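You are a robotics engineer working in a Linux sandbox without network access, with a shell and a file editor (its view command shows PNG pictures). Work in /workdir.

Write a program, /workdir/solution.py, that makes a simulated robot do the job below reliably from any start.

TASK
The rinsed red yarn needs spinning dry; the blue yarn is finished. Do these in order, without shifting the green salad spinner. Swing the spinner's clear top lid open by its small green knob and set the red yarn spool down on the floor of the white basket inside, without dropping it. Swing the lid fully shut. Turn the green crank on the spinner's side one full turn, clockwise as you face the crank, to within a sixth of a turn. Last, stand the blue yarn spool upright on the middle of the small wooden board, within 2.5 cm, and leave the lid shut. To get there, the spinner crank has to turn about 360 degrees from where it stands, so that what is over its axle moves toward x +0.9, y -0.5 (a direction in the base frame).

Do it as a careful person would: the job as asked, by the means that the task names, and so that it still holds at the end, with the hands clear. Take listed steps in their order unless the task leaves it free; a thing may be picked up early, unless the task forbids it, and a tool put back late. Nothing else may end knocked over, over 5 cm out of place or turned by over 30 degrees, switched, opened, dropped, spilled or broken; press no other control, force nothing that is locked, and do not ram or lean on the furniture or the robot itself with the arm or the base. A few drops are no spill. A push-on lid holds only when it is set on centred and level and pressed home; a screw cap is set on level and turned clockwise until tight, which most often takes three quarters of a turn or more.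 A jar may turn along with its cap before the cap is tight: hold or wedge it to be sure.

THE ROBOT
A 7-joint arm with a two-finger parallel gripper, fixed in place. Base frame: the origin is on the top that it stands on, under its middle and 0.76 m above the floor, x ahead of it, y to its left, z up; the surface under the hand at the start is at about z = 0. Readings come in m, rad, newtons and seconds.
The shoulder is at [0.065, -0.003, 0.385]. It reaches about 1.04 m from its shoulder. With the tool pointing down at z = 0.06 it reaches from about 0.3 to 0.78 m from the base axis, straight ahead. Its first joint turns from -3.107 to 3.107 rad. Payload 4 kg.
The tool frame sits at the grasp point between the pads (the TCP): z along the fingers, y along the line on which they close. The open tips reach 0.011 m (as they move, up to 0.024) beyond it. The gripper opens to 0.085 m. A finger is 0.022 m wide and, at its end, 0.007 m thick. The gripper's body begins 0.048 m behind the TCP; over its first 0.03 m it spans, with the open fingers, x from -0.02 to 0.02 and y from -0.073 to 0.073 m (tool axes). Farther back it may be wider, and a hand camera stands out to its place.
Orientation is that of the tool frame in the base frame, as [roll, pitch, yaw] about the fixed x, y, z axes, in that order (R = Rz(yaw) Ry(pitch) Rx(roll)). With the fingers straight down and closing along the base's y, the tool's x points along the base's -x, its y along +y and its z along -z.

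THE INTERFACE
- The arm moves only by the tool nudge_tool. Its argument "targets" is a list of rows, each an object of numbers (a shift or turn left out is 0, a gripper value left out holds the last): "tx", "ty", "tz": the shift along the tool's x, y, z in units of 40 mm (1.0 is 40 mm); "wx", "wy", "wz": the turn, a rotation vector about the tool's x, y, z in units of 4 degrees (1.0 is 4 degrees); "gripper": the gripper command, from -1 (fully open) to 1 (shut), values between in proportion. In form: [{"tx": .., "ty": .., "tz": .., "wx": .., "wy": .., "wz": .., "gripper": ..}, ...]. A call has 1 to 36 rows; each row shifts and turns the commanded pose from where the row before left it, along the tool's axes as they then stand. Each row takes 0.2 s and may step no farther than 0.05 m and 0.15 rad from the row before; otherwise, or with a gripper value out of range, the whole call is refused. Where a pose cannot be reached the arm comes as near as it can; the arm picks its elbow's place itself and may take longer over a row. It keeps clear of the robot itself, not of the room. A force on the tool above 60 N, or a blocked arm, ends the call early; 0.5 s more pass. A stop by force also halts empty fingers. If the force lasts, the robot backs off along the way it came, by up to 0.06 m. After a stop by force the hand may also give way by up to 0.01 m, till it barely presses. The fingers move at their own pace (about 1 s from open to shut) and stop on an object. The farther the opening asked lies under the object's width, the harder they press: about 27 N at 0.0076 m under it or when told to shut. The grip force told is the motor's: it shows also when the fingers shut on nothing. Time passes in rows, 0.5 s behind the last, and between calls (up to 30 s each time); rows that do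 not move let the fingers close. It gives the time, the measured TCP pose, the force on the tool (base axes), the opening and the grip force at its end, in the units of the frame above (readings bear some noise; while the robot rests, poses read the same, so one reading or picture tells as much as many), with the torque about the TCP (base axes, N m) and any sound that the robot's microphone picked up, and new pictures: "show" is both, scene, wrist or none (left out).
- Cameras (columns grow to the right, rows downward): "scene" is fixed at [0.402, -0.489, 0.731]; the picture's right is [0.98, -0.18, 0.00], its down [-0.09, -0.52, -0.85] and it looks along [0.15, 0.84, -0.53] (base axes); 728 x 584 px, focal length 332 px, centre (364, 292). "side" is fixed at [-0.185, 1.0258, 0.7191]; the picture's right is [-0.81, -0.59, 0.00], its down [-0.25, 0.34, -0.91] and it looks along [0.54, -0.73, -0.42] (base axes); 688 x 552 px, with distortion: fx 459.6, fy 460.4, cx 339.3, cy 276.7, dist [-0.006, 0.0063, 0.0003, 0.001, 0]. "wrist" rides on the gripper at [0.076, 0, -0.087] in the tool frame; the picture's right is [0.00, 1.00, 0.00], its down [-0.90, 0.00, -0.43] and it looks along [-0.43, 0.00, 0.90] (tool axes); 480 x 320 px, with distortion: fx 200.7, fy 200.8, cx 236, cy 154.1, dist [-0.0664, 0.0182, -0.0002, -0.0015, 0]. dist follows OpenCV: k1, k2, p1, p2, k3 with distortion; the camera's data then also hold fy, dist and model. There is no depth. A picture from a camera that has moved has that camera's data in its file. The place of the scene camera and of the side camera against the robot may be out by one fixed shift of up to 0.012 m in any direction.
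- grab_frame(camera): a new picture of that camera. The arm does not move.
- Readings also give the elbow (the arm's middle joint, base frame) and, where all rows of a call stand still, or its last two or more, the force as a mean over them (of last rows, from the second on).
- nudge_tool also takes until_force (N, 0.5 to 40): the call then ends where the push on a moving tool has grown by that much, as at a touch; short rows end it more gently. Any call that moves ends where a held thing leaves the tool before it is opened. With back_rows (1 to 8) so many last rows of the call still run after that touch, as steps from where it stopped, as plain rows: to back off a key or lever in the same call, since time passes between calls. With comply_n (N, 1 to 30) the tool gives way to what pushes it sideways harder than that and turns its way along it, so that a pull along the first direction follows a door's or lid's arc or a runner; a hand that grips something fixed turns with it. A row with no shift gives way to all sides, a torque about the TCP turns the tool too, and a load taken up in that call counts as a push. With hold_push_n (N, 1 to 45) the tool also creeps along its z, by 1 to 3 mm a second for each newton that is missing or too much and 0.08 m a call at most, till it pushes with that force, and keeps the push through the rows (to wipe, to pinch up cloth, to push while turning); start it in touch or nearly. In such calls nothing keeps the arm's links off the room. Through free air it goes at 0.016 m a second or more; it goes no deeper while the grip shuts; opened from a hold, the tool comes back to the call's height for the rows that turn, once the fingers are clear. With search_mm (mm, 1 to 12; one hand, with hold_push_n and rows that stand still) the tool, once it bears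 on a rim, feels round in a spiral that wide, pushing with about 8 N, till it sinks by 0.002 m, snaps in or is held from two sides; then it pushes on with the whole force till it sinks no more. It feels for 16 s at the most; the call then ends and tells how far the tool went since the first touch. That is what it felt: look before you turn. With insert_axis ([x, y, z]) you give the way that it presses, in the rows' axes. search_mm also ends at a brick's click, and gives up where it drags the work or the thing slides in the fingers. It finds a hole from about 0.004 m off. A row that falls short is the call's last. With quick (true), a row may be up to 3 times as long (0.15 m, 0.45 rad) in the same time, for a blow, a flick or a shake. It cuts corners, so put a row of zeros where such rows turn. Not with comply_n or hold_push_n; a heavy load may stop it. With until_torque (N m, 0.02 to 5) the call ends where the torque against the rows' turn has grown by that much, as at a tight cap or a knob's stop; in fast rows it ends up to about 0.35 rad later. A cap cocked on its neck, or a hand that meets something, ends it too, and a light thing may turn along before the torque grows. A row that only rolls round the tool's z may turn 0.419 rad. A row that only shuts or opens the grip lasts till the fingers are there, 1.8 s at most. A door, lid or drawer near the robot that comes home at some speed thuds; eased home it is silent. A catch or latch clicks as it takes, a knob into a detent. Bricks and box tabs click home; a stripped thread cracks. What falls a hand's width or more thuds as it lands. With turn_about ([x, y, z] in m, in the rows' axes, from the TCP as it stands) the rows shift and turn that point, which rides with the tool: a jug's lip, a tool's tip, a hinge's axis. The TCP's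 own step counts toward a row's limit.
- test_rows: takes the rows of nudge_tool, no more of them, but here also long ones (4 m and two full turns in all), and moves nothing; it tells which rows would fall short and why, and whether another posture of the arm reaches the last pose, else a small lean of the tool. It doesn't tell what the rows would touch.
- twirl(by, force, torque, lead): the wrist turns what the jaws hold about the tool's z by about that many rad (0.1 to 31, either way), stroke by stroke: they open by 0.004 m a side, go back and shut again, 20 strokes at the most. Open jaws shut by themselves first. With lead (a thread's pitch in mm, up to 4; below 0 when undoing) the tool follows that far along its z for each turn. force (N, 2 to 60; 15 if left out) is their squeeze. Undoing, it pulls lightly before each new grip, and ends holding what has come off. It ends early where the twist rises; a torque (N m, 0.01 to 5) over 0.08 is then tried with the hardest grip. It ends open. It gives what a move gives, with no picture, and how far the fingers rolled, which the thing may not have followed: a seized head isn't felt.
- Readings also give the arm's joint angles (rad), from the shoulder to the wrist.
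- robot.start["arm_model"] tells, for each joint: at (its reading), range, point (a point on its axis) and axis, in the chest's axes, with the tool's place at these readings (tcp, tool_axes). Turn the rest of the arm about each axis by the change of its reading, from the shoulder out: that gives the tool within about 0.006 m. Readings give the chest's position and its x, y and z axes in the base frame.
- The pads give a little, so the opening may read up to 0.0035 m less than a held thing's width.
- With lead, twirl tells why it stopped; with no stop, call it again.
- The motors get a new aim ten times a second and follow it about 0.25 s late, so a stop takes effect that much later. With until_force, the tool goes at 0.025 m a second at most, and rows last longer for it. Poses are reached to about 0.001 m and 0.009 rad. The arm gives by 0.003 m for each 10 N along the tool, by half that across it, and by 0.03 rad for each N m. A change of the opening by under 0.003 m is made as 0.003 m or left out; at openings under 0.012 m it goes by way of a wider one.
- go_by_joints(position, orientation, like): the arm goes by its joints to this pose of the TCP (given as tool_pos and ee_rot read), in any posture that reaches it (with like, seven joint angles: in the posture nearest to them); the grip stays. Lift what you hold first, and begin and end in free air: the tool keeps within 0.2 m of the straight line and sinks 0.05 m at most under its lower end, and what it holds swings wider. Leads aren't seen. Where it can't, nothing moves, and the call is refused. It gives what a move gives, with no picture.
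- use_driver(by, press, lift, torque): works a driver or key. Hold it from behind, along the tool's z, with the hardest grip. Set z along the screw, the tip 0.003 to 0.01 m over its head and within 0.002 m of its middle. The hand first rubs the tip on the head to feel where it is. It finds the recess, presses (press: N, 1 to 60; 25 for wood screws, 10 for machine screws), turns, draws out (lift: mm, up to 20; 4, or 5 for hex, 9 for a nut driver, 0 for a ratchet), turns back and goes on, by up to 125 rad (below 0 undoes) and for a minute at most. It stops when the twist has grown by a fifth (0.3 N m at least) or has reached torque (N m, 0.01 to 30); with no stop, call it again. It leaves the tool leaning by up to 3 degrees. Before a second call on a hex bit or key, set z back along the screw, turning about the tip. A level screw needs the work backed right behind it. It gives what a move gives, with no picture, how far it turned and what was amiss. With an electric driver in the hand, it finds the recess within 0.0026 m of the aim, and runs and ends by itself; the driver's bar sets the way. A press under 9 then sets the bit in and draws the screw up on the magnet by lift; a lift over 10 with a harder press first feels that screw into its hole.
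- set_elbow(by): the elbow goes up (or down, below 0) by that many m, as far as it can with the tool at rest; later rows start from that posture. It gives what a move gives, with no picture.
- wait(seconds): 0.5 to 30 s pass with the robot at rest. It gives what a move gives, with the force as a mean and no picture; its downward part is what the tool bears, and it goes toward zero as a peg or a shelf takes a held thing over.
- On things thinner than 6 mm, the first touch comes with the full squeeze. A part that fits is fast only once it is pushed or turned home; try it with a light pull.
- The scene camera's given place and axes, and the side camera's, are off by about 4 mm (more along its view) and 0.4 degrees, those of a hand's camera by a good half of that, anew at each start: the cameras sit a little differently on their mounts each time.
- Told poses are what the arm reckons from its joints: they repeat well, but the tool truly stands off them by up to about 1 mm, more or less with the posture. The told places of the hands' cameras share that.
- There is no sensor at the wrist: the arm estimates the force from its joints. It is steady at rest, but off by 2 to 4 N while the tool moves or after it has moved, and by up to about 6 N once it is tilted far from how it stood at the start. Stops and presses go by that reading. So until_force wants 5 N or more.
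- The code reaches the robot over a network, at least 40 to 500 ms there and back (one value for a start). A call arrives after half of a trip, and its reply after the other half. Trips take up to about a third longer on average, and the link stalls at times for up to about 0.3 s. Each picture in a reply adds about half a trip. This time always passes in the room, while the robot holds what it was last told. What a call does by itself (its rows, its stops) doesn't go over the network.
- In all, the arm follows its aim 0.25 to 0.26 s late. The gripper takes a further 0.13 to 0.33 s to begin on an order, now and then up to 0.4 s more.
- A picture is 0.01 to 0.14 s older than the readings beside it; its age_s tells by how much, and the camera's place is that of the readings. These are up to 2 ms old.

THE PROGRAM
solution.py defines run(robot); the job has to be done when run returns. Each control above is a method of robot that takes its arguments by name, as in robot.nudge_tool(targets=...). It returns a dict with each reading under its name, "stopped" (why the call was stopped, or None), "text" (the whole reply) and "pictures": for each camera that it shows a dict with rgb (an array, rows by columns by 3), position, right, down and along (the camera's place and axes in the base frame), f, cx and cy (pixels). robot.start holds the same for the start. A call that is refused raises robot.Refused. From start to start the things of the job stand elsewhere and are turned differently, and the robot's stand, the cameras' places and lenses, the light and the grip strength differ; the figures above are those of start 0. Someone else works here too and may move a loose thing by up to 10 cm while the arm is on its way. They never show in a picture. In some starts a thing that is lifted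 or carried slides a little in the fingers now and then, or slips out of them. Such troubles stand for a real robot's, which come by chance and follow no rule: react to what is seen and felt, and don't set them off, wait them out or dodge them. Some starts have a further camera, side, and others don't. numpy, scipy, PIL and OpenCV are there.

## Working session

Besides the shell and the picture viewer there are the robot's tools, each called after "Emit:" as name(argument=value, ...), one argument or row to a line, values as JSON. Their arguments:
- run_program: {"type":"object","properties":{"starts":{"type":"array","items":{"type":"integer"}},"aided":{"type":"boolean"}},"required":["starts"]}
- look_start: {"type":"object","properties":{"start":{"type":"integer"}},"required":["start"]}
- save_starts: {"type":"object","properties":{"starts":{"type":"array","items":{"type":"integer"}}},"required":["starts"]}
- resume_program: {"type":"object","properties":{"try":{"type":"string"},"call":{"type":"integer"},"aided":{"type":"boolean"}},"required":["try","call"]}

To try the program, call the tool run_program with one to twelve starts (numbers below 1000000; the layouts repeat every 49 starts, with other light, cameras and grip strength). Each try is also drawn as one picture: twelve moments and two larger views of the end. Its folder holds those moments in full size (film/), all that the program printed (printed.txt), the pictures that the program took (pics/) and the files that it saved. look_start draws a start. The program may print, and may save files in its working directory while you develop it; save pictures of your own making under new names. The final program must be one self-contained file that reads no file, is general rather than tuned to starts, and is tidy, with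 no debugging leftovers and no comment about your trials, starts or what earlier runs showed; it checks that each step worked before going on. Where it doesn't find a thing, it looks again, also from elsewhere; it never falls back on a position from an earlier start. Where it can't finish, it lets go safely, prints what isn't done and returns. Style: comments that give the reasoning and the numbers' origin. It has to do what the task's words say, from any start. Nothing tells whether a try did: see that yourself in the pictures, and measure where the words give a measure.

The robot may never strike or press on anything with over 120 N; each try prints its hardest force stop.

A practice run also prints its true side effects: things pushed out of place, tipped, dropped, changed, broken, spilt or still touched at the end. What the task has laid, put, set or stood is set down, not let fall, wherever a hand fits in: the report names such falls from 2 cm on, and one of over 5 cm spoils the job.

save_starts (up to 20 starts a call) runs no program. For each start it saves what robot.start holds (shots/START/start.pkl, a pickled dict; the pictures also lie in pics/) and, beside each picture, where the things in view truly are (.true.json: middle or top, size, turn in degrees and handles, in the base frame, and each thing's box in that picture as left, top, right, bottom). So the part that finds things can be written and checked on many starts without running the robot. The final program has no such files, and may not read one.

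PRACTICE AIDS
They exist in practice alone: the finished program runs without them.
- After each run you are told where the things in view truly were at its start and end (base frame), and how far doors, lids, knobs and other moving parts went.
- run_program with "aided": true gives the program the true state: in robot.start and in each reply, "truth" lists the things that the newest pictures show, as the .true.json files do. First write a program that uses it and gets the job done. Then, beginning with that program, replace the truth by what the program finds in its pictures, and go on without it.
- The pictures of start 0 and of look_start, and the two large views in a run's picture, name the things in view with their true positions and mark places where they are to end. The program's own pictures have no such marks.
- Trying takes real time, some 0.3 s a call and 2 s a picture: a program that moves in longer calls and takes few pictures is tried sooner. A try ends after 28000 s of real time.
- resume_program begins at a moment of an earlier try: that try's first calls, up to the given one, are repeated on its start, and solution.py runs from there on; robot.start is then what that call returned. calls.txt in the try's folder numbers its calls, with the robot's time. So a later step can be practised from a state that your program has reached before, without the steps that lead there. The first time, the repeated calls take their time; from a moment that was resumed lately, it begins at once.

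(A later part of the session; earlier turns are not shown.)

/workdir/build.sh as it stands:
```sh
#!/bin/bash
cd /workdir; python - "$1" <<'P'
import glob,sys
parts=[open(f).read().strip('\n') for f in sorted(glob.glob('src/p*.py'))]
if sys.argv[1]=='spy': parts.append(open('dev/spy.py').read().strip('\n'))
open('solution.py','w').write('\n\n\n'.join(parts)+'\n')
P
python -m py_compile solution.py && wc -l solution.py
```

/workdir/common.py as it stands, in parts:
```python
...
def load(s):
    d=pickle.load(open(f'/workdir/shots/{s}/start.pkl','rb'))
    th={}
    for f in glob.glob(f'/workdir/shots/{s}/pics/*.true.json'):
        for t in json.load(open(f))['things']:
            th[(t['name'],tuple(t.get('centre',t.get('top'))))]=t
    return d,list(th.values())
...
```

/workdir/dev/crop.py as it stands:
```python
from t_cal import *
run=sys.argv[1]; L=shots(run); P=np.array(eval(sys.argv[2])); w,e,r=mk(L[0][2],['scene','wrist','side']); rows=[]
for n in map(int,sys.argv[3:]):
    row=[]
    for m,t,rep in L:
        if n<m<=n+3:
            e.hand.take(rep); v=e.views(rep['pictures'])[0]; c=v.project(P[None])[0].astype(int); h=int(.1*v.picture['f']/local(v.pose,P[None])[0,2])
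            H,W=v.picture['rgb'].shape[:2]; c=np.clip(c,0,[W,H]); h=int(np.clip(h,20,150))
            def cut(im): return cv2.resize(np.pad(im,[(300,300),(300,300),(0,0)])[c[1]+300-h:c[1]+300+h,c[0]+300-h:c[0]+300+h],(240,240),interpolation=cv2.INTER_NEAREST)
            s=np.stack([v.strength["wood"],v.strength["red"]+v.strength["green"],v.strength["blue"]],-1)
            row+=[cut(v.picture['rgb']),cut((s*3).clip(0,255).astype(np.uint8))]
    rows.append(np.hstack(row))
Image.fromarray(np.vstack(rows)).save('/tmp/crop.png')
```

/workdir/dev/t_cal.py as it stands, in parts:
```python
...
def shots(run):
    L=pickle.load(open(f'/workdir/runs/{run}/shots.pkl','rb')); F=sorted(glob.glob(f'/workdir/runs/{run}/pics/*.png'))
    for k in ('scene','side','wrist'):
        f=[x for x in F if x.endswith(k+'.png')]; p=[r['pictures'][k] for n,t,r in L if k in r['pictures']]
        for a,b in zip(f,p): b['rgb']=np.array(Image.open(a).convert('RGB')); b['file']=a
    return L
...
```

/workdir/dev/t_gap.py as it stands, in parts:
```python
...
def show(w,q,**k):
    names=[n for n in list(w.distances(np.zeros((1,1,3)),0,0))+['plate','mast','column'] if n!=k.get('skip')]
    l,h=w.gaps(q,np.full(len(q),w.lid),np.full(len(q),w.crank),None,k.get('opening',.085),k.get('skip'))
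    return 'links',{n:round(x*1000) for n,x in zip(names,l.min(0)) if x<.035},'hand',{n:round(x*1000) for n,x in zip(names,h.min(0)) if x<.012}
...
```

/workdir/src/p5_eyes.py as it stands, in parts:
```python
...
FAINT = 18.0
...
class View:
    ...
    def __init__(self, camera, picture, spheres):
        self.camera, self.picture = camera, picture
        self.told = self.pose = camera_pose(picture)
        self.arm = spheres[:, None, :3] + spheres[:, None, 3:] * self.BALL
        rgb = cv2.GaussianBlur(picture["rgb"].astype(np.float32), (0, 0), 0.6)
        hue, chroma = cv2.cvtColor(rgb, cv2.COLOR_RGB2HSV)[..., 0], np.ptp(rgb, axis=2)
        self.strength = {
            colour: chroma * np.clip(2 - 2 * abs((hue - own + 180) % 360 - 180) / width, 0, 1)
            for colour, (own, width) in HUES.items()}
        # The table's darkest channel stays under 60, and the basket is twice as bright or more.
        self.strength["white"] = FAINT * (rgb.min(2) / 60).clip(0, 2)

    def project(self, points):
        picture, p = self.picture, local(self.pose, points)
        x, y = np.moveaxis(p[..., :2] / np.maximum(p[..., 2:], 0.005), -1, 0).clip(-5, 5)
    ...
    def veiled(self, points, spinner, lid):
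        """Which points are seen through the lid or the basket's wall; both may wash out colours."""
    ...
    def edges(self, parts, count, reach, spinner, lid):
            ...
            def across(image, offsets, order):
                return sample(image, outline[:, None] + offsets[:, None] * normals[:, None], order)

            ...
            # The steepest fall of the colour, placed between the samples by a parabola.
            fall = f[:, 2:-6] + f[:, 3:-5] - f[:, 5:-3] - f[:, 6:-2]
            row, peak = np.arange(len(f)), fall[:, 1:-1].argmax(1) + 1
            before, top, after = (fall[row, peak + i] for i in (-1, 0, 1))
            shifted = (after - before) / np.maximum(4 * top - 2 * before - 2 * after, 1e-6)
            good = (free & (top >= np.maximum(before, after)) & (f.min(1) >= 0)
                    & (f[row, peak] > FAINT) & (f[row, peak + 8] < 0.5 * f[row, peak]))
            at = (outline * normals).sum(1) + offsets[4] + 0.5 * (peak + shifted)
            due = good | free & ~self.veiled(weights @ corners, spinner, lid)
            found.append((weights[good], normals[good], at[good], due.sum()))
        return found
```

View /workdir/runs/022_start233981/film.png

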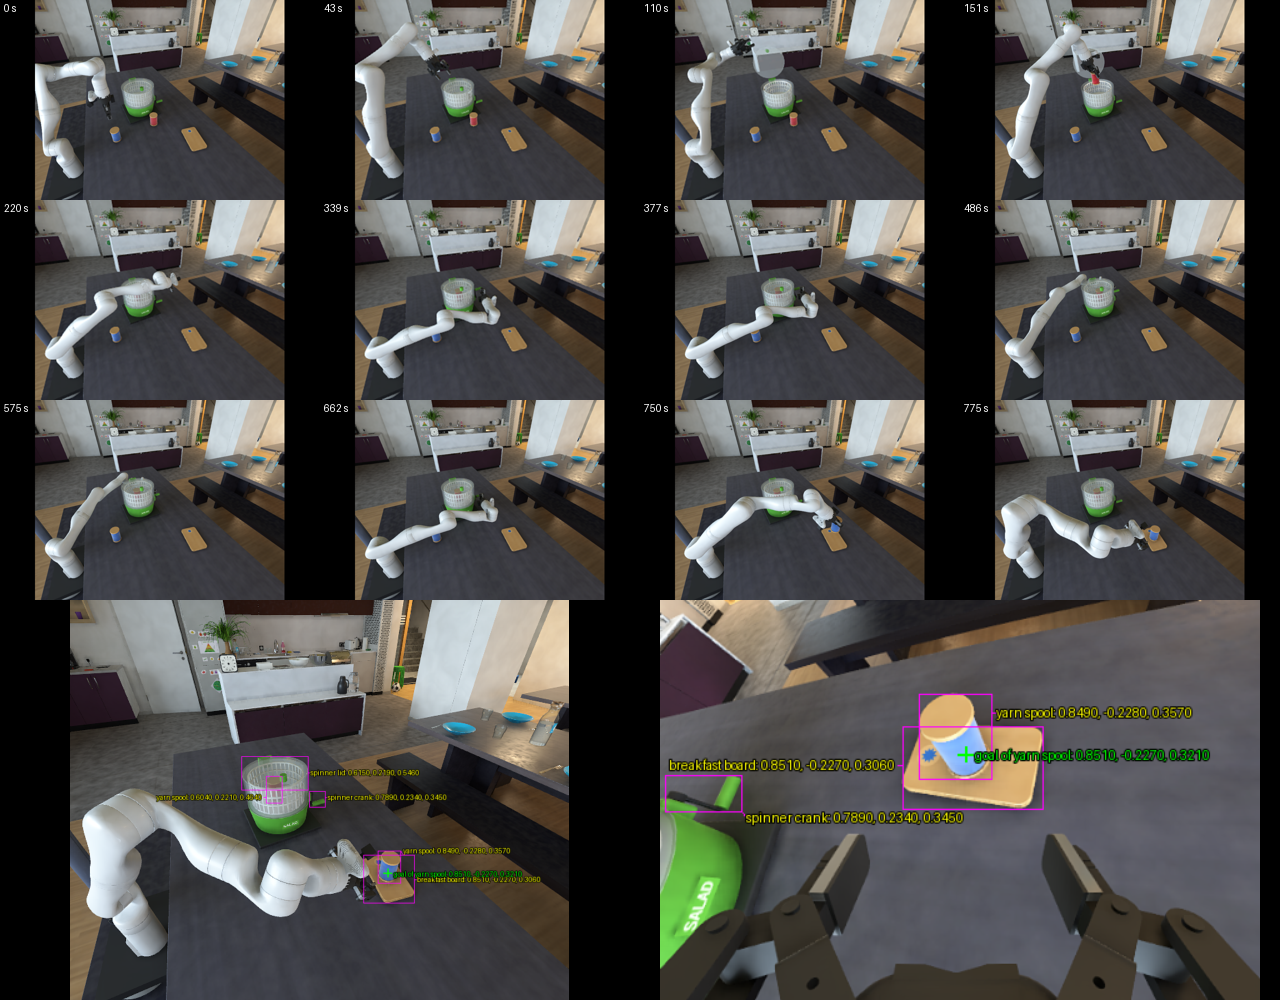

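```bash
cd /workdir && grep -n -B3 -A6 "fit spinner NO" runs/022_start968404/log.txt | cut -c1-200 | head -60; echo ------; sed -n 1,75p runs/022_start104649/log.txt | cut -c1-170
```

```text
189-163 stand_blue/put nudge 7 t 340.5 [0.68, -0.4236, 0.1774] F [0.7, -0.3, 0.0] op 0.0853 0.1 q [-0.532, 1.058, -0.068, 0.937, 0.386, 0.862, 2.311] elb 0.001  
190-164 stand_blue/inspect/close_by/viewpoints/travel go_by 0 t 345.2 [0.6126, -0.447, 0.1735] F [-0.3, 0.4, -0.5] op 0.0853 0.0 q [-0.77, 1.03, -0.065, 0.967, -0.106, 0.942, 0.998] elb 0.000  
191-165 stand_blue/inspect/close_by/viewpoints/travel go_by 0 t 349.7 [0.5841, -0.4883, 0.2274] F [-1.3, 0.2, 0.2] op 0.0853 0.0 q [-1.005, 1.0, -0.045, 1.0, -0.632, 1.025, -0.291] elb 0.001  
192:   fit spinner NO 2 [0.4328 0.0186 0.0002] yaw 24.9 tilt 0 d 0.2 lid -0.1 crank 355.5 bo 38/42 hi 11/11 ge 0/0 kn 12/12 ha 3/19 
193:   fit spinner NO 2 [0.4328 0.0187 0.0002] yaw 25.0 tilt 0 d 0.2 lid -0.1 crank 357.1 bo 38/41 hi 11/11 ge 0/0 kn 12/12 ha 3/19 
194:   fit spinner NO 2 [0.4328 0.0185 0.0002] yaw 24.8 tilt 0 d 2.6 lid -0.1 crank 355.4 bo 38/42 hi 11/11 ge 0/0 kn 12/12 ha 3/19 
195:   fit spinner NO 2 [0.4328 0.0185 0.0002] yaw 24.8 tilt 0 d 2.1 lid -0.1 crank 355.4 bo 38/42 hi 11/11 ge 0/0 kn 12/12 ha 3/19 
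196-   fit board OK 2 [ 0.6981 -0.4635  0.0002] yaw 52.7 tilt 0 d 0.3  bo 113/116 
197-   fit blue spool OK 2 [ 0.6967 -0.4594  0.0572] yaw -64.9 tilt 0 d 5.1  to 40/51 fo 0/0 ya 51/52 
198-cpu 42.230747583
------
0  start 0 t 0.0 [0.3668, -0.0848, 0.5815] F [0.0, 0.0, 0.0] op 0.0853 0.0 q [0.19, 0.026, 0.489, 1.271, -0.014, 1.845, -2.847] elb 0.000  
   fit spinner OK 2 [ 0.4613  0.0318 -0.0074] yaw 16.7 tilt 0 d 15.6 lid 0.0 crank 1.5 bo 35/35 hi 47/49 ge 17/20 kn 18/23 ha 21/21 {'scene': array([ 1. , 20.4, -6.2,  0.
   fit board OK 2 [ 0.7228  0.2746 -0.0074] yaw 89.2 tilt 0 d 12.2  bo 86/105 
   fit red spool OK 2 [0.702  0.127  0.0376] yaw -147.9 tilt 0 d 8.1  to 30/30 fo 2/2 ya 22/22 
   fit blue spool NO 2 [0.6945 0.2766 0.0346] yaw 122.7 tilt 90 d 4.2  to 5/17 fo 8/11 ya 0/45 
3 survey/viewpoints/travel go_by 0 t 10.0 [0.3864, -0.2034, 0.5048] F [1.8, 2.2, 1.5] op 0.0853 0.1 q [-0.031, 0.176, 0.496, 1.377, 0.087, 1.611, -2.307] elb 0.000  
4 survey/viewpoints/travel go_by 0 t 12.6 [0.4035, -0.1348, 0.4375] F [0.9, -1.7, 0.1] op 0.0853 0.0 q [-0.286, 0.229, 0.312, 1.527, -0.243, 1.543, -1.714] elb 0.002  
5 survey/viewpoints/travel go_by 0 t 15.1 [0.4318, -0.0778, 0.4149] F [1.6, -0.5, -0.5] op 0.0853 0.0 q [-0.555, 0.283, 0.127, 1.677, -0.583, 1.478, -1.103] elb 0.002  
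   fit spinner OK 4 [ 0.4571  0.0339 -0.004 ] yaw 17.0 tilt 0 d 5.8 lid 0.0 crank 2.3 bo 72/72 hi 92/99 ge 34/40 kn 58/68 ha 42/42 {'scene': array([  7.7,  19.2, -10.8,  
8 survey/viewpoints/travel go_by 0 t 19.0 [0.3762, -0.0503, 0.4216] F [2.2, 1.6, 1.6] op 0.0853 0.0 q [-0.274, 0.201, 0.03, 1.62, -0.145, 1.557, -1.271] elb 0.003  
9 survey/viewpoints/travel go_by 0 t 21.1 [0.3719, -0.0658, 0.4754] F [-1.1, 0.6, 0.3] op 0.0853 0.0 q [0.037, 0.119, -0.028, 1.564, 0.284, 1.642, -1.422] elb 0.002  
10 survey/viewpoints/travel go_by 0 t 23.3 [0.4085, 0.0588, 0.4033] F [-1.4, -0.8, -1.8] op 0.0853 0.1 q [0.637, 0.421, 0.058, 1.58, 0.49, 1.648, -1.894] elb 0.001  
11 survey/viewpoints/travel go_by 0 t 25.5 [0.3828, 0.2109, 0.3415] F [-0.9, 1.6, -1.2] op 0.0853 0.1 q [1.197, 0.73, 0.099, 1.595, 0.696, 1.655, -2.379] elb 0.002  
   fit spinner OK 6 [ 0.4581  0.0328 -0.0017] yaw 17.2 tilt 0 d 2.7 lid 0.0 crank 2.6 bo 119/119 hi 174/182 ge 55/68 kn 79/100 ha 81/82 {'scene': array([  9. ,  17.4, -11
14 survey/viewpoints/travel go_by 0 t 31.1 [0.397, 0.2922, 0.3557] F [-0.3, 0.9, -0.5] op 0.0853 0.1 q [0.908, 0.651, -0.145, 1.271, 0.468, 1.674, -1.658] elb 0.004  
15 survey/viewpoints/travel go_by 0 t 34.0 [0.603, 0.1753, 0.3922] F [0.0, 0.6, -0.6] op 0.0853 0.1 q [0.319, 0.698, -0.222, 0.927, 0.33, 1.587, -0.916] elb 0.006  
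16 survey/viewpoints/travel go_by 0 t 36.9 [0.7341, -0.1128, 0.4855] F [0.1, -0.3, -1.1] op 0.0853 0.2 q [-0.284, 0.744, -0.332, 0.588, 0.215, 1.497, -0.197] elb 0.003  
17 survey/viewpoints/travel go_by 0 t 40.1 [0.5046, -0.1113, 0.3833] F [2.2, -1.4, 0.9] op 0.0853 0.0 q [-0.773, 0.866, -0.506, 1.0, -0.251, 1.868, 0.641] elb 0.002  
   fit spinner OK 8 [ 0.4588  0.0318 -0.0014] yaw 16.8 tilt 0 d 1.3 lid 0.0 crank 1.9 bo 163/166 hi 221/230 ge 93/119 kn 119/143 ha 114/116 {'scene': array([  4.8,  16.9,
20 survey/viewpoints/travel go_by 0 t 46.4 [0.5174, -0.3411, 0.3734] F [1.9, 0.0, -2.6] op 0.0853 0.1 q [-0.946, 0.606, 0.066, 1.337, -0.742, 1.288, -0.325] elb 0.001  
21 survey/viewpoints/travel go_by 0 t 49.8 [0.3844, -0.2406, 0.3556] F [1.0, -0.5, -1.8] op 0.0853 0.1 q [-1.065, 0.424, 0.147, 1.81, -0.791, 1.363, -1.223] elb 0.001  
22 survey/viewpoints/travel go_by 0 t 53.2 [0.3094, -0.1029, 0.3734] F [1.1, -2.4, -2.2] op 0.0853 0.0 q [-1.171, 0.237, 0.239, 2.278, -0.834, 1.44, -2.121] elb 0.001  
   fit spinner OK 10 [ 0.4583  0.0322 -0.0014] yaw 16.8 tilt 0 d 0.7 lid 0.0 crank 1.7 bo 222/225 hi 279/288 ge 109/137 kn 148/176 ha 135/137 {'scene': array([  5. ,  17.
   fit board OK 10 [ 0.7178  0.2769 -0.0014] yaw 89.2 tilt 0 d 5.5  bo 438/478 
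   fit red spool OK 10 [0.6969 0.1279 0.0436] yaw -147.9 tilt 0 d 5.3  to 149/150 fo 20/20 ya 129/130 
   fit blue spool NO 10 [0.6969 0.285  0.0406] yaw 44.7 tilt 90 d 6.3  to 11/63 fo 13/37 ya 15/243 
25 survey/inspect/lookouts/travel go_by 0 t 67.4 [0.3502, -0.116, 0.426] F [2.4, 0.1, -1.8] op 0.0853 0.0 q [-0.808, 0.157, 0.126, 1.817, -0.552, 1.525, -1.422] elb 0.002
26 survey/inspect/lookouts/travel go_by 0 t 70.2 [0.4312, -0.0909, 0.5489] F [1.7, 0.5, -1.5] op 0.0853 0.1 q [-0.485, 0.08, -0.026, 1.358, -0.269, 1.609, -0.717] elb 0.0
27 survey/inspect/lookouts/travel go_by 0 t 73.0 [0.4665, 0.0014, 0.7363] F [0.5, 0.8, -2.3] op 0.0853 0.1 q [-0.232, 0.009, -0.243, 0.89, 0.012, 1.702, -0.007] elb 0.001
   fit spinner OK 2 [ 0.4586  0.0318 -0.0014] yaw 17.0 tilt 0 d 0.5 lid 0.7 crank 2.6 bo 36/36 hi 42/44 ge 17/20 kn 20/24 ha 30/31 
   fit board OK 2 [ 0.7204  0.278  -0.0014] yaw 89.2 tilt 0 d 2.8  bo 108/120 
   fit red spool OK 2 [0.7006 0.1272 0.0436] yaw -147.9 tilt 0 d 3.8  to 34/36 fo 2/2 ya 25/27 
   fit blue spool NO 2 [0.6974 0.1304 0.0436] yaw -59.0 tilt 0 d 4.1  to 22/22 fo 3/3 ya 0/22 
30 survey/inspect/lookouts/travel go_by 0 t 77.7 [0.4337, 0.1602, 0.7357] F [0.0, 0.8, -0.7] op 0.0853 0.0 q [-0.01, 0.016, -0.435, 0.887, 0.026, 1.7, -0.016] elb 0.002  
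31 survey/inspect/lookouts/travel go_by 0 t 80.5 [0.3417, 0.2922, 0.7356] F [3.8, -1.4, -1.2] op 0.0853 0.2 q [0.204, 0.019, -0.618, 0.887, 0.023, 1.696, -0.012] elb 0.00
   fit spinner OK 2 [ 0.4584  0.0323 -0.0014] yaw 16.8 tilt 0 d 0.5 lid 0.8 crank 1.5 bo 36/36 hi 44/51 ge 17/20 kn 8/12 ha 34/34 
   fit board OK 2 [ 0.7218  0.2786 -0.0014] yaw 89.2 tilt 0 d 1.5  bo 112/122 
   fit red spool OK 2 [0.7002 0.129  0.0436] yaw -147.9 tilt 0 d 1.8  to 37/38 fo 3/3 ya 29/29 
   fit blue spool NO 2 [0.6925 0.2755 0.0406] yaw -128.6 tilt 90 d 5.4  to 4/13 fo 1/10 ya 1/54 
34 survey/inspect/lookouts/travel go_by 0 t 85.2 [0.4669, 0.0008, 0.7349] F [1.3, 0.2, -1.6] op 0.0853 0.0 q [-0.197, 0.009, -0.202, 0.895, 0.007, 1.698, -0.003] elb 0.00
35 survey/inspect/lookouts/travel go_by 0 t 87.4 [0.3434, -0.2914, 0.7359] F [0.5, 2.3, -1.9] op 0.0853 0.1 q [-0.588, -0.003, 0.222, 0.902, -0.009, 1.702, 0.005] elb 0.0
   fit spinner OK 2 [ 0.4583  0.0322 -0.0014] yaw 16.8 tilt 0 d 0.1 lid 0.8 crank 2.2 bo 36/36 hi 33/37 ge 17/20 kn 8/12 ha 23/24 
   fit board OK 2 [ 0.7189  0.277  -0.0014] yaw 89.1 tilt 0 d 3.2  bo 102/112 
   fit red spool OK 2 [0.6996 0.1242 0.0436] yaw -147.9 tilt 0 d 4.9  to 30/32 fo 3/3 ya 29/33 
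   fit blue spool OK 2 [ 0.7543 -0.1738  0.0436] yaw -84.1 tilt 0 d 2.1  to 16/30 fo 0/0 ya 15/25 
38 survey/inspect/close_by/viewpoints/travel go_by 0 t 92.1 [0.5743, -0.3022, 0.503] F [0.7, 2.1, 1.9] op 0.0853 0.1 q [-0.595, 0.454, 0.096, 1.033, -0.276, 1.353, -0.375
39 survey/inspect/close_by/viewpoints/travel go_by 0 t 94.2 [0.6782, -0.237, 0.2245] F [1.7, 0.3, -1.2] op 0.0853 0.0 q [-0.62, 0.915, -0.058, 1.147, -0.538, 1.021, -0.75
   fit spinner OK 2 [ 0.4585  0.0317 -0.0014] yaw 17.0 tilt 0 d 0.5 lid 0.8 crank 2.0 bo 58/59 hi 33/33 ge 25/32 kn 8/12 ha 39/41 
   fit board OK 2 [ 0.7163  0.2766 -0.0014] yaw 89.1 tilt 0 d 2.6  bo 103/107 
   fit red spool OK 2 [0.697  0.1286 0.0436] yaw -147.9 tilt 0 d 5.1  to 33/36 fo 8/8 ya 44/47 
   fit blue spool OK 2 [ 0.7504 -0.1695  0.0436] yaw -84.1 tilt 0 d 5.8  to 27/56 fo 8/14 ya 31/49 
42 swing_lid/swing nudge 1 t 96.8 [0.6782, -0.2374, 0.2249] F [1.7, 0.4, -1.3] op 0.0504 0.1 q [-0.62, 0.915, -0.056, 1.147, -0.538, 1.021, -0.757] elb 0.000  
43 swing_lid/swing/approach/travel go_by 0 t 101.3 [0.4484, -0.3133, 0.3513] F [0.4, -0.5, 1.8] op 0.0504 0.0 q [-0.349, 0.403, 0.497, 1.587, -0.258, 1.047, 0.243] elb 0.
44 swing_lid/swing/approach/travel go_by 0 t 106.2 [0.4736, -0.0662, 0.3203] F [0.7, 0.2, -0.9] op 0.0504 0.0 q [-0.009, 0.293, 0.48, 1.895, -0.548, 0.979, 1.677] elb 0.0
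   fit spinner OK 2 [ 0.4579  0.0318 -0.0014] yaw 16.5 tilt 0 d 0.6 lid -1.7 crank 1.1 bo 35/35 hi 41/52 ge 17/20 kn 39/42 ha 21/21 
   fit board OK 2 [ 0.7194  0.2783 -0.0014] yaw 89.2 tilt 0 d 3.5  bo 77/80 
   fit red spool OK 2 [0.6969 0.1277 0.0436] yaw -147.9 tilt 0 d 0.9  to 22/22 fo 4/4 ya 24/29 
   fit blue spool OK 2 [ 0.7526 -0.1714  0.0436] yaw -84.1 tilt 0 d 2.9  to 36/50 fo 5/7 ya 33/42 
47 swing_lid/swing nudge 6 t 110.0 [0.481, -0.0598, 0.2733] F [1.8, 0.0, 4.9] op 0.0504 0.6 q [-0.037, 0.396, 0.468, 1.941, -0.677, 0.909, 1.805] elb 0.003  
48 swing_lid/swing nudge 1 t 112.2 [0.48, -0.0588, 0.2762] F [-3.6, 0.7, 11.2] op 0.0256 42.5 q [-0.031, 0.386, 0.468, 1.948, -0.672, 0.904, 1.805] elb 0.000  
49 swing_lid/swing nudge 33 t 119.4 [0.4025, 0.1999, 0.4728] F [-4.5, -1.7, 3.7] op 0.0256 41.9 q [1.342, 0.641, 0.227, 1.637, 0.958, 1.827, -0.209] elb 0.002  
50 swing_lid/swing nudge 1 t 121.1 [0.4021, 0.2006, 0.4728] F [-4.8, -1.3, -2.8] op 0.05 0.1 q [1.344, 0.642, 0.229, 1.635, 0.958, 1.829, -0.209] elb 0.000  
51 swing_lid/swing nudge 3 t 122.3 [0.3817, 0.2329, 0.4756] F [-1.5, -2.5, -2.4] op 0.05 0.0 q [1.408, 0.675, 0.25, 1.538, 0.911, 1.887, -0.157] elb 0.004  
   fit spinner OK 2 [ 0.4591  0.0341 -0.0014] yaw 16.7 tilt 0 d 2.6 lid 92.0 crank 2.1 bo 35/35 hi 37/41 ge 16/20 kn 31/53 ha 21/21 
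   fit board OK 2 [ 0.7184  0.2788 -0.0014] yaw 89.1 tilt 0 d 3.0  bo 76/80 
   fit red spool OK 2 [0.6972 0.1269 0.0436] yaw -147.9 tilt 0 d 1.7  to 22/22 fo 2/2 ya 22/22 
   fit blue spool NO 2 [ 0.7548 -0.1695  0.0436] yaw -84.1 tilt 0 d 2.9  to 3/17 fo 0/0 ya 11/17 
   fit blue spool NO 2 [ 0.7564 -0.1705  0.0436] yaw -106.4 tilt 0 d 5.7  to 3/17 fo 0/1 ya 11/17 
   fit blue spool NO 2 [ 0.8916 -0.6591  0.0286] yaw -155.1 tilt 90 d 1.6  to 1/5 fo 1/4 ya 0/17 
54 load_red/fetch/inspect/close_by/viewpoints/travel go_by 0 t 128.1 [0.3305, 0.4072, 0.2871] F [-0.3, -0.3, -1.0] op 0.05 0.1 q [1.059, 0.74, -0.199, 1.257, 0.405, 1.482
55 load_red/fetch/inspect/close_by/viewpoints/travel go_by 0 t 129.7 [0.5054, 0.5199, 0.389] F [0.7, -0.1, -1.7] op 0.05 0.0 q [0.817, 0.731, -0.29, 0.93, 0.414, 1.215, 0
56 load_red/fetch/inspect/close_by/viewpoints/travel go_by 0 t 131.4 [0.7006, 0.5087, 0.5974] F [2.4, -0.8, -2.7] op 0.05 0.1 q [0.567, 0.728, -0.396, 0.597, 0.426, 0.955
57 load_red/fetch/inspect/close_by/viewpoints/travel go_by 0 t 134.2 [0.7664, 0.2395, 0.3558] F [2.1, 0.3, 0.7] op 0.05 0.0 q [0.147, 0.894, -0.262, 0.735, -0.007, 1.168,
58 load_red/fetch/inspect/close_by/viewpoints/travel go_by 0 t 136.2 [0.6971, 0.0173, 0.222] F [2.9, -0.8, 0.6] op 0.05 0.0 q [-0.271, 1.063, -0.12, 0.862, -0.449, 1.391,
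   fit spinner OK 2 [ 0.4598  0.0335 -0.0014] yaw 17.1 tilt 0 d 0.9 lid 92.1 crank 0.8 bo 61/63 hi 33/40 ge 25/38 kn 15/19 ha 54/56 
```

```bash
cd /workdir && grep "fit blue" runs/022_start104649/log.txt | cut -c1-140 | tail -32; ls runs/022_start104649/pics | head -40; cd dev && python crop.py 022_start104649 "[0.749,-0.169,0.045]" 40 41 45 46 2>&1 | tail -3
```

```text
   fit blue spool NO 2 [ 0.7547 -0.1734  0.0436] yaw -84.1 tilt 0 d 2.8  to 0/9 fo 0/0 ya 7/9 
   fit blue spool NO 2 [0.7473 0.0286 0.0286] yaw 111.7 tilt 90 d 0.0  to 0/40 fo 0/9 ya 0/71 
   fit blue spool NO 2 [0.6963 0.1291 0.0436] yaw -28.9 tilt 0 d 7.5  to 23/42 fo 14/15 ya 0/21 
   fit blue spool OK 2 [ 0.7522 -0.1699  0.0436] yaw -84.1 tilt 0 d 1.6  to 32/55 fo 8/11 ya 35/48 
   fit blue spool OK 2 [ 0.7523 -0.1699  0.0436] yaw -84.1 tilt 0 d 0.2  to 17/33 fo 13/15 ya 45/56 
   fit blue spool OK 2 [ 0.7544 -0.1714  0.0436] yaw -84.1 tilt 0 d 2.6  to 11/25 fo 0/0 ya 15/19 
   fit blue spool OK 2 [ 0.7528 -0.171   0.0436] yaw -84.1 tilt 0 d 1.2  to 35/49 fo 4/8 ya 30/41 
   fit blue spool NO 2 [ 0.7528 -0.171   0.0436] yaw -84.1 tilt 0 d 0.0  to 0/7 fo 0/0 ya 0/3 
   fit blue spool NO 2 [ 0.75   -0.1724  0.0436] yaw -84.1 tilt 0 d 3.1  to 1/2 fo 30/34 ya 22/40 
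   fit blue spool OK 2 [ 0.7501 -0.1724  0.0436] yaw 6.0 tilt 0 d 12.7  to 1/1 fo 29/34 ya 22/40 
   fit blue spool OK 2 [ 0.7497 -0.1737  0.0436] yaw 6.0 tilt 0 d 1.4  to 28/51 fo 15/25 ya 32/55 
   fit blue spool NO 2 [ 0.7503 -0.1717  0.0436] yaw 6.0 tilt 0 d 2.1  to 0/8 fo 16/16 ya 12/19 
   fit blue spool NO 2 [ 0.7116 -0.1527  0.0286] yaw -5.6 tilt 90 d 13.6  to 0/1 fo 0/38 ya 4/53 
   fit blue spool NO 2 [0.7184 0.2202 0.0556] yaw -89.1 tilt 0 d 9.1  to 8/54 fo 6/7 ya 3/47 
   fit blue spool OK 2 [ 0.7516 -0.1732  0.0436] yaw 6.0 tilt 0 d 1.9  to 0/1 fo 18/20 ya 19/23 
   fit blue spool NO 2 [ 0.7542 -0.1751  0.0436] yaw 6.0 tilt 0 d 3.2  to 0/0 fo 0/0 ya 5/5 
   fit blue spool NO 2 [ 0.7506 -0.176   0.0436] yaw 6.0 tilt 0 d 3.0  to 3/21 fo 18/25 ya 47/62 
   fit blue spool NO 2 [ 0.7505 -0.176   0.0436] yaw 99.9 tilt 0 d 12.3  to 2/22 fo 18/24 ya 49/60 
   fit blue spool NO 2 [ 0.7505 -0.176   0.0436] yaw -64.7 tilt 0 d 12.7  to 2/22 fo 18/23 ya 48/60 
   fit blue spool NO 2 [ 0.7504 -0.1699  0.0436] yaw 6.0 tilt 0 d 3.5  to 26/56 fo 11/17 ya 31/49 
   fit blue spool NO 2 [ 0.7506 -0.17    0.0436] yaw 89.3 tilt 0 d 8.6  to 25/56 fo 10/13 ya 31/49 
   fit blue spool NO 2 [ 0.7506 -0.17    0.0436] yaw -105.9 tilt 0 d 8.4  to 25/56 fo 10/13 ya 31/49 
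   fit blue spool NO 2 [ 0.7496 -0.1728  0.0436] yaw 6.0 tilt 0 d 2.1  to 25/57 fo 13/15 ya 28/49 
   fit blue spool NO 2 [ 0.7496 -0.1727  0.0436] yaw 70.7 tilt 0 d 9.8  to 26/57 fo 11/15 ya 28/48 
   fit blue spool NO 2 [ 0.7497 -0.1728  0.0436] yaw 9.6 tilt 0 d 11.4  to 27/57 fo 11/17 ya 28/47 
   fit blue spool NO 2 [ 0.7551 -0.1725  0.0436] yaw 6.0 tilt 0 d 3.6  to 14/28 fo 0/0 ya 14/23 
   fit blue spool NO 2 [ 0.7553 -0.1725  0.0436] yaw 126.3 tilt 0 d 2.8  to 14/28 fo 0/0 ya 14/23 
   fit blue spool OK 2 [ 0.7554 -0.1727  0.0436] yaw -64.2 tilt 0 d 4.7  to 15/29 fo 0/0 ya 15/23 
   fit blue spool OK 2 [ 0.7511 -0.1693  0.0436] yaw -64.2 tilt 0 d 5.4  to 26/56 fo 11/15 ya 32/48 
   fit blue spool OK 2 [ 0.7507 -0.1695  0.0436] yaw -64.2 tilt 0 d 0.4  to 48/77 fo 7/8 ya 14/28 
   fit blue spool OK 2 [0.7148 0.2716 0.1329] yaw -136.9 tilt 1 d 4.4  to 62/63 fo 2/2 ya 45/59 
   fit blue spool OK 2 [0.7206 0.2813 0.0556] yaw -136.9 tilt 0 d 3.7  to 55/55 fo 0/0 ya 37/59 
000_scene.json
000_scene.png
000_side.json
000_side.png
000_wrist.json
000_wrist.png
001_scene.json
001_scene.png
002_wrist.json
002_wrist.png
008_scene.json
008_scene.png
009_wrist.json
009_wrist.png
015_scene.json
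015_scene.png
016_wrist.json
016_wrist.png
023_scene.json
023_scene.png
024_wrist.json
024_wrist.png
030_scene.json
030_scene.png
031_wrist.json
031_wrist.png
037_scene.json
037_scene.png
038_wrist.json
038_wrist.png
042_scene.json
042_scene.png
043_wrist.json
043_wrist.png
047_scene.json
047_scene.png
048_wrist.json
048_wrist.png
052_scene.json
052_scene.png
    return _nx.concatenate(arrs, 1, dtype=dtype, casting=casting)
           ~~~~~~~~~~~~~~~^^^^^^^^^^^^^^^^^^^^^^^^^^^^^^^^^^^^^^^
ValueError: need at least one array to concatenate
```

```bash
cd /workdir && cat dev/crop.py; python - <<'P'
import pickle
S=pickle.load(open('runs/022_start104649/shots.pkl','rb'))
print([(n,list(d['pictures'])) for n,t,d in S][:24])
P
```

```text
from t_cal import *
run=sys.argv[1]; L=shots(run); P=np.array(eval(sys.argv[2])); w,e,r=mk(L[0][2],['scene','wrist','side']); rows=[]
for n in map(int,sys.argv[3:]):
    row=[]
    for m,t,rep in L:
        if n<m<=n+3:
            e.hand.take(rep); v=e.views(rep['pictures'])[0]; c=v.project(P[None])[0].astype(int); h=int(.1*v.picture['f']/local(v.pose,P[None])[0,2])
            H,W=v.picture['rgb'].shape[:2]; c=np.clip(c,0,[W,H]); h=int(np.clip(h,20,150))
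            def cut(im): return cv2.resize(np.pad(im,[(300,300),(300,300),(0,0)])[c[1]+300-h:c[1]+300+h,c[0]+300-h:c[0]+300+h],(240,240),interpolation=cv2.INTER_NEAREST)
            s=np.stack([v.strength["wood"],v.strength["red"]+v.strength["green"],v.strength["blue"]],-1)
            row+=[cut(v.picture['rgb']),cut((s*3).clip(0,255).astype(np.uint8))]
    rows.append(np.hstack(row))
Image.fromarray(np.vstack(rows)).save('/tmp/crop.png')
[(0, ['scene', 'wrist', 'side']), (1, ['scene']), (2, ['wrist']), (6, ['scene']), (7, ['wrist']), (12, ['scene']), (13, ['wrist']), (18, ['scene']), (19, ['wrist']), (23, ['scene']), (24, ['wrist']), (28, ['scene']), (29, ['wrist']), (32, ['scene']), (33, ['wrist']), (36, ['scene']), (37, ['wrist']), (40, ['scene']), (41, ['wrist']), (45, ['scene']), (46, ['wrist']), (52, ['scene']), (53, ['wrist']), (59, ['scene'])]
```

View /workdir/runs/022_start104649/pics/043_wrist.png

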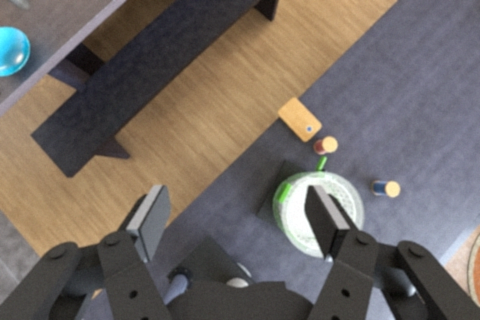

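View /workdir/runs/022_start104649/pics/042_scene.png

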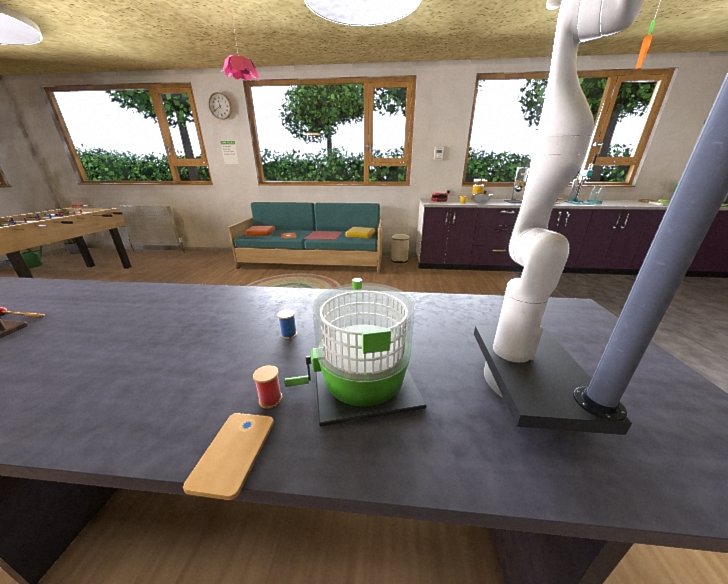

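```bash
cd /workdir/dev && sed -i 's/if n<m<=n+3:/if n<m<=n+int(__import__("os").environ.get("K",3)):/' crop.py && K=2 python crop.py /workdir/runs/022_start104649 "[0.749,-0.169,0.045]" 39 44 2>&1 | tail -3; grep -n "def shots" -A8 t_cal.py
```

```text
    L=pickle.load(open(f'/workdir/runs/{run}/shots.pkl','rb')); F=sorted(glob.glob(f'/workdir/runs/{run}/pics/*.png'))
                  ~~~~^^^^^^^^^^^^^^^^^^^^^^^^^^^^^^^^^^^^^^^
FileNotFoundError: [Errno 2] No such file or directory: '/workdir/runs//workdir/runs/022_start104649/shots.pkl'
4:def shots(run):
5-    L=pickle.load(open(f'/workdir/runs/{run}/shots.pkl','rb')); F=sorted(glob.glob(f'/workdir/runs/{run}/pics/*.png'))
6-    for k in ('scene','side','wrist'):
7-        f=[x for x in F if x.endswith(k+'.png')]; p=[r['pictures'][k] for n,t,r in L if k in r['pictures']]
8-        for a,b in zip(f,p): b['rgb']=np.array(Image.open(a).convert('RGB')); b['file']=a
9-    return L
10-def groups(L,e,cams):
11-    G=[]
12-    for n,t,rep in L[1:]:
```

View /workdir/runs/022_start104649/pics/048_wrist.png

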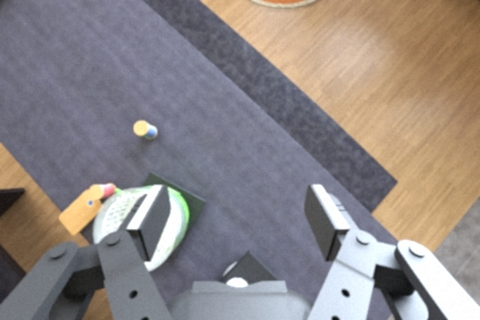

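```bash
cd /workdir/dev && K=2 python crop.py 022_start104649 "[0.749,-0.169,0.045]" 39 44 58 2>&1 | tail -3
```

```text
(no output)
```

View /tmp/crop.png

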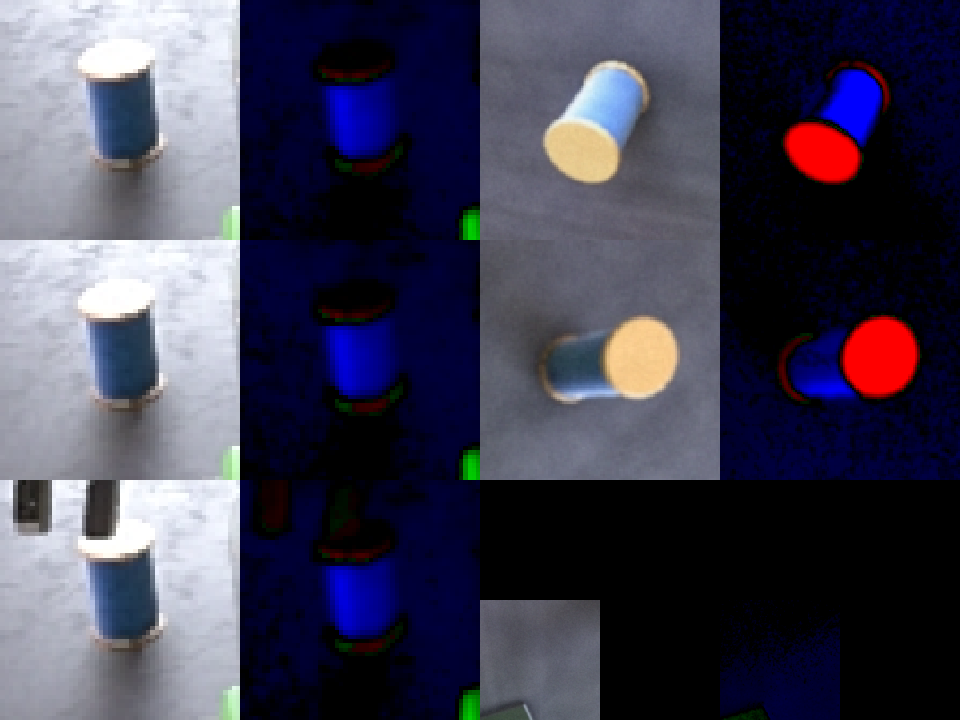

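```bash
cd /workdir && cat dev/t_replay.py && python - <<'P'
f='src/p5_eyes.py'; s=open(f).read()
def rep(a,b):
    global s
    assert s.count(a)==1,(s.count(a),a); s=s.replace(a,b)
rep("""        self.strength["white"] = FAINT * (rgb.min(2) / 60).clip(0, 2)
""","""        self.strength["white"] = FAINT * (rgb.min(2) / 60).clip(0, 2)
        # Where even the darkest channel is nearly full, no colour has room to show.
        self.glare = np.float32(rgb.min(2) > 255 - 2 * FAINT)
""")
rep("""            due = good | free & ~self.veiled(weights @ corners, spinner, lid)
""","""            glaring = across(self.glare, np.array([-2]), 0)[:, 0] > 0
            due = good | free & ~glaring & ~self.veiled(weights @ corners, spinner, lid)
""")
open(f,'w').write(s)
P
awk 'length>100' src/*.py; head -12 dev/t_cal.py | head -3; ls dev
```

```text
# replays the first fit of every loose thing in each picture group of recorded runs
import sys,re
from t_cal import *
import lib
cams=['scene','wrist']+([] if 'two' in sys.argv[1] else ['side'])
verbose='v' in sys.argv[1]
for run in sys.argv[2:]:
    L=shots(run); w,e,r=mk(L[0][2],cams); G=groups(L,e,cams); heads=[(n,t,rep) for n,t,rep in L[1:] if 'scene' in rep['pictures']]
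    blocks=[[]]
    for l in open(f'/workdir/runs/{run}/log.txt'):
        if l.startswith('   fit'): blocks[-1].append(l)
        elif l[0].isdigit(): blocks.append([int(l.split()[0])])
    blocks=[b for b in blocks if len(b)>1]
    V=[]; stat={}; bad=[]
    for g,(n,t,rep) in zip(G,heads):
        if t=='survey' and len(V)<5*len(cams): V+=g; e.calibrate(V); continue
        b=[x for x in blocks if isinstance(x[0],int) and x[0]<n][-1][1:]
        first={}
        for l in b:
            m=re.match(r'   fit (.*?) (OK|NO) \d+ \[(.*?)\] yaw (\S+) tilt (\S+) d \S+ (?:lid (\S+) crank (\S+))?',l)
            if m[1] not in first or (m[1]=='spinner' and m[2]=='OK'): first[m[1]]=m
        if 'spinner' not in first: continue
        w.things={}
        for k,m in first.items(): w.things[k]=shift(np.array(m[3].split(),float))@turn(Z,float(m[4])*DEG)@turn(Y,float(m[5])*DEG*(float(m[5])>45))
        w.lid,w.crank=float(first['spinner'][6])*DEG,float(first['spinner'][7])*DEG
        if 'red spool' in first and 'blue spool' in first and norm(origin(w.things['red spool'])-origin(w.things['blue spool']))<.03: break
        for k,m in first.items():
            if k!='spinner' and t.startswith('turn_crank'): continue
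            ref=w.things[k]; hand=origin(ref)[2]-w.table>.1 and abs(origin(ref)[2]-w.table-.164)>.001
            kind=k[:3]+('-hand' if hand else '-in' if origin(ref)[2]-w.table>.1 else '')
            sg=e.fit(k,g,(shift([.002,-.002,0])@ref,w.lid,w.crank),Eyes.FLAT if 'spool' not in k else Eyes.IN_HAND if hand else Eyes.UPRIGHT)
            ok=confirmed(sg); out=sum(sg.due.values())<15
            s=stat.setdefault(kind,[0,0,0,0]); s[0]+=1; s[1]+=m[2]=='OK'; s[2]+=ok; s[3]+=out
            if (not ok and not out) or (ok and hand and norm(origin(sg.pose)-origin(ref))>.002) or (verbose and '-' in kind): bad.append(f'     {n} {t} {kind} was {m[2]} now {"OK" if ok else "NO"} d {1000*norm(origin(sg.pose)-origin(ref)):.1f} {fmt(sg)}')
    print(run,'(n, ok before, ok now, out of sight)',{k:list(map(int,v)) for k,v in stat.items()}); print(*bad,sep='\n',flush=True)
from t_find import *
import pickle
from PIL import Image
aided1.py
base0.py
crop.py
dims.npy
e1.py
e2.py
e3.py
e4.py
fit0.py
fit1.py
inject.py
lib.py
mkinject.py
overlay.py
overlay2.py
par.sh
probe1.py
probe_start
replay.py
spy.py
sum.py
sum_reach.py
survey_only.py
t_cal.py
t_col.py
t_diag.py
t_find.py
t_gap.py
t_hand.py
t_link.py
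t_loose.py
t_null.py
t_plan0.py
t_plan1.py
t_plate.py
t_reach.py
t_replay.py
t_six.py
t_static.py
t_view.py
```

```bash
cd /workdir && ./build.sh spy && cat dev/lib.py | head -20 && cd dev && (time python t_replay.py two 022_start104649 022_start968404 022_start579966) 2>&1 | cut -c1-200
```

```text
1455 solution.py
import sys,time,glob; sys.path.insert(0,'/workdir'); sys.path.insert(0,'/workdir/dev')
from common import load,proj
from fit0 import pose_truth
for f in sorted(glob.glob('/workdir/src/p*.py')): exec(compile(open(f).read(),f,'exec'))
np.set_printoptions(precision=3,suppress=True,linewidth=200)
def tool_of(d):
    T=shift(d['tool_pos']); T[:3,:3]=Rotation.from_euler('xyz',d['ee_rot']).as_matrix(); return T
def cam_of(c):
    T=shift(c['position']); T[:3,:3]=np.array([c['right'],c['down'],c['along']]).T; return T
def world_of(s):
    d,th=load(s); w=World(Arm(d)); p=pose_truth(th); w.things['spinner']=shift(p[:3])@turn(Z,p[3])
    sp=[t for t in th if t['name']=='yarn spool']
    def redness(t):
        r=0
        for c in d['pictures'].values():
            u=proj(c,t['centre'])[0].astype(int)
            if 0<=u[0]<c['rgb'].shape[1] and 0<=u[1]<c['rgb'].shape[0]: px=c['rgb'][u[1],u[0]].astype(float); r+=px[0]-px[1]
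        return r
    sp.sort(key=redness); w.things['blue spool']=shift(sp[0]['centre']); w.things['red spool']=shift(sp[1]['centre'])
    b=[t for t in th if t['name']=='breakfast board'][0]; w.things['board']=shift(np.r_[b['centre'][:2],w.table])@turn(Z,(b['yaw']+90)*DEG)
022_start104649 (n, ok before, ok now, out of sight) {}

022_start968404 (n, ok before, ok now, out of sight) {'spi': [19, 18, 18, 0], 'boa': [12, 12, 12, 0], 'red': [4, 4, 4, 0], 'blu': [11, 11, 11, 0], 'red-hand': [1, 1, 1, 0], 'red-in': [1, 1, 1, 0], 'bl
     158 stand_blue/put/approach/see blu-hand was OK now OK d 2.0 to 48/82 fo 13/14 ya 50/75
     166 stand_blue/inspect/close_by/see spi was NO now NO d 0.1 bo 38/42 hi 11/11 ge 0/0 kn 12/12 ha 3/19
022_start579966 (n, ok before, ok now, out of sight) {'spi': [19, 19, 19, 0], 'boa': [12, 12, 12, 0], 'red': [4, 3, 3, 0], 'blu': [11, 11, 11, 0], 'red-hand': [1, 1, 1, 0], 'red-in': [1, 1, 1, 0], 'bl
     27 swing_lid/swing/approach/see red was NO now NO d 5.6 to 3/5 fo 0/0 ya 9/10

real	0m54.164s
user	1m5.347s
sys	0m0.529s
```

```bash
cd /workdir/dev && (time timeout 560 python t_find.py scene,wrist,side $(seq 0 35)) 2>&1 | cut -c1-170 | tail -45
```

```text
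0 10s spi 12mm -0°  | boa 10mm -0°  | red 10mm  0°  | blu 12mm  0° 
1 10s spi  7mm -0°  | boa  7mm  1°  | red  9mm  0°  | blu  8mm  0° 
2 10s spi  7mm  0°  | boa  8mm -0°  | red  8mm  0°  | blu  6mm  0° 
3 10s spi  3mm  0°  | boa  4mm  0°  | red  3mm  0°  | blu  3mm  0° 
4 10s spi  3mm -0°  | boa  3mm -0°  | red  4mm  0°  | blu  2mm  0° 
5 9s spi  7mm -0°  | boa  8mm  0°  | red  8mm  0°  | blu  7mm  0° 
6 9s spi 10mm -0°  | boa  9mm  0°  | red 10mm  0°  | blu  7mm  0° 
7 9s spi  2mm -0°  | boa  3mm -1°  | red  3mm  0°  | blu  3mm  0° 
8 9s spi  4mm -0°  | boa  8mm  0°  | red  5mm  0°  | blu  4mm  0° 
9 9s spi  6mm  0°  | boa  4mm -0°  | red  5mm  0°  | blu  4mm  0° 
10 9s spi  6mm  0°  | boa  5mm  1°  | red  5mm  0°  | blu  5mm  0° 
11 10s spi  4mm -0°  | boa  5mm  1°  | red  4mm  0°  | blu  7mm  0° 
12 9s spi  4mm -0°  | boa  5mm -0°  | red  4mm  0°  | blu  7mm  0° 
13 9s spi  2mm -1°  | boa  6mm -1°  | red  3mm  0°  | blu  4mm  0° 
14 10s spi 10mm -0°  | boa  6mm  1°  | red 12mm  0°  | blu  7mm  0° 
15 9s spi  4mm  0°  | boa  6mm -0°  | red  3mm  0°  | blu 11mm  0° 
16 9s spi  5mm -0°  | boa 13mm -1°  | red  9mm  0°  | blu  8mm  0° 
17 9s spi  3mm -0°  | boa  3mm  0°  | red  4mm  0°  | blu  3mm  0° 
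18 9s spi 10mm -0°  | boa 14mm -0°  | red 11mm  0°  | blu 15mm  0° 
19 10s spi  8mm -0°  | boa  7mm -0°  | red  7mm  0°  | blu  7mm  0° 
20 9s spi  3mm -0°  | boa  5mm  0°  | red  1mm  0°  | blu  5mm  0° 
21 9s spi  5mm -1°  | boa  6mm  0°  | red  5mm  0°  | blu  6mm  0° 
22 10s spi  4mm  0°  | boa  5mm  0°  | red  6mm  0°  | blu  6mm  0° 
23 9s spi  3mm -0°  | boa  1mm  0°  | red  3mm  0°  | blu  2mm  0° 
24 9s spi  4mm -0°  | boa  5mm -0°  | red  4mm  0°  | blu  5mm  0° 
25 10s spi  5mm -0°  | boa  8mm  0°  | red  4mm  0°  | blu  2mm  0° 
26 9s spi  5mm  0°  | boa  5mm  1°  | red  4mm  0°  | blu  3mm  0° 
27 10s spi  4mm -0°  | boa  7mm  0°  | red  4mm  0°  | blu  9mm  0° 
28 10s spi  4mm  0°  | boa  5mm -0°  | red  4mm  0°  | blu  6mm  0° 
29 10s spi  1mm  0°  | boa  7mm -0°  | red  5mm  0°  | blu  5mm  0° 
30 10s spi  7mm -0°  | boa  9mm  0°  | red  9mm  0°  | blu 10mm  0° 
31 9s spi  4mm  0°  | boa  5mm -0°  | red  5mm  0°  | blu  6mm  0° 
32 10s spi  5mm -0°  | boa  5mm -0°  | red  6mm  0°  | blu  6mm  0° 
33 10s spi  5mm -0°  | boa  6mm  0°  | red  5mm  0°  | blu  4mm  0° 
34 9s spi  8mm  0°  | (lost) boa 250mm 25° bo 11/133 | red  8mm  0°  | blu  7mm  0° 
35 10s spi  6mm -0°  | boa 13mm  1°  | red  7mm  0°  | blu  7mm  0° 

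real	5m48.814s
user	5m47.302s
sys	0m0.161s
```

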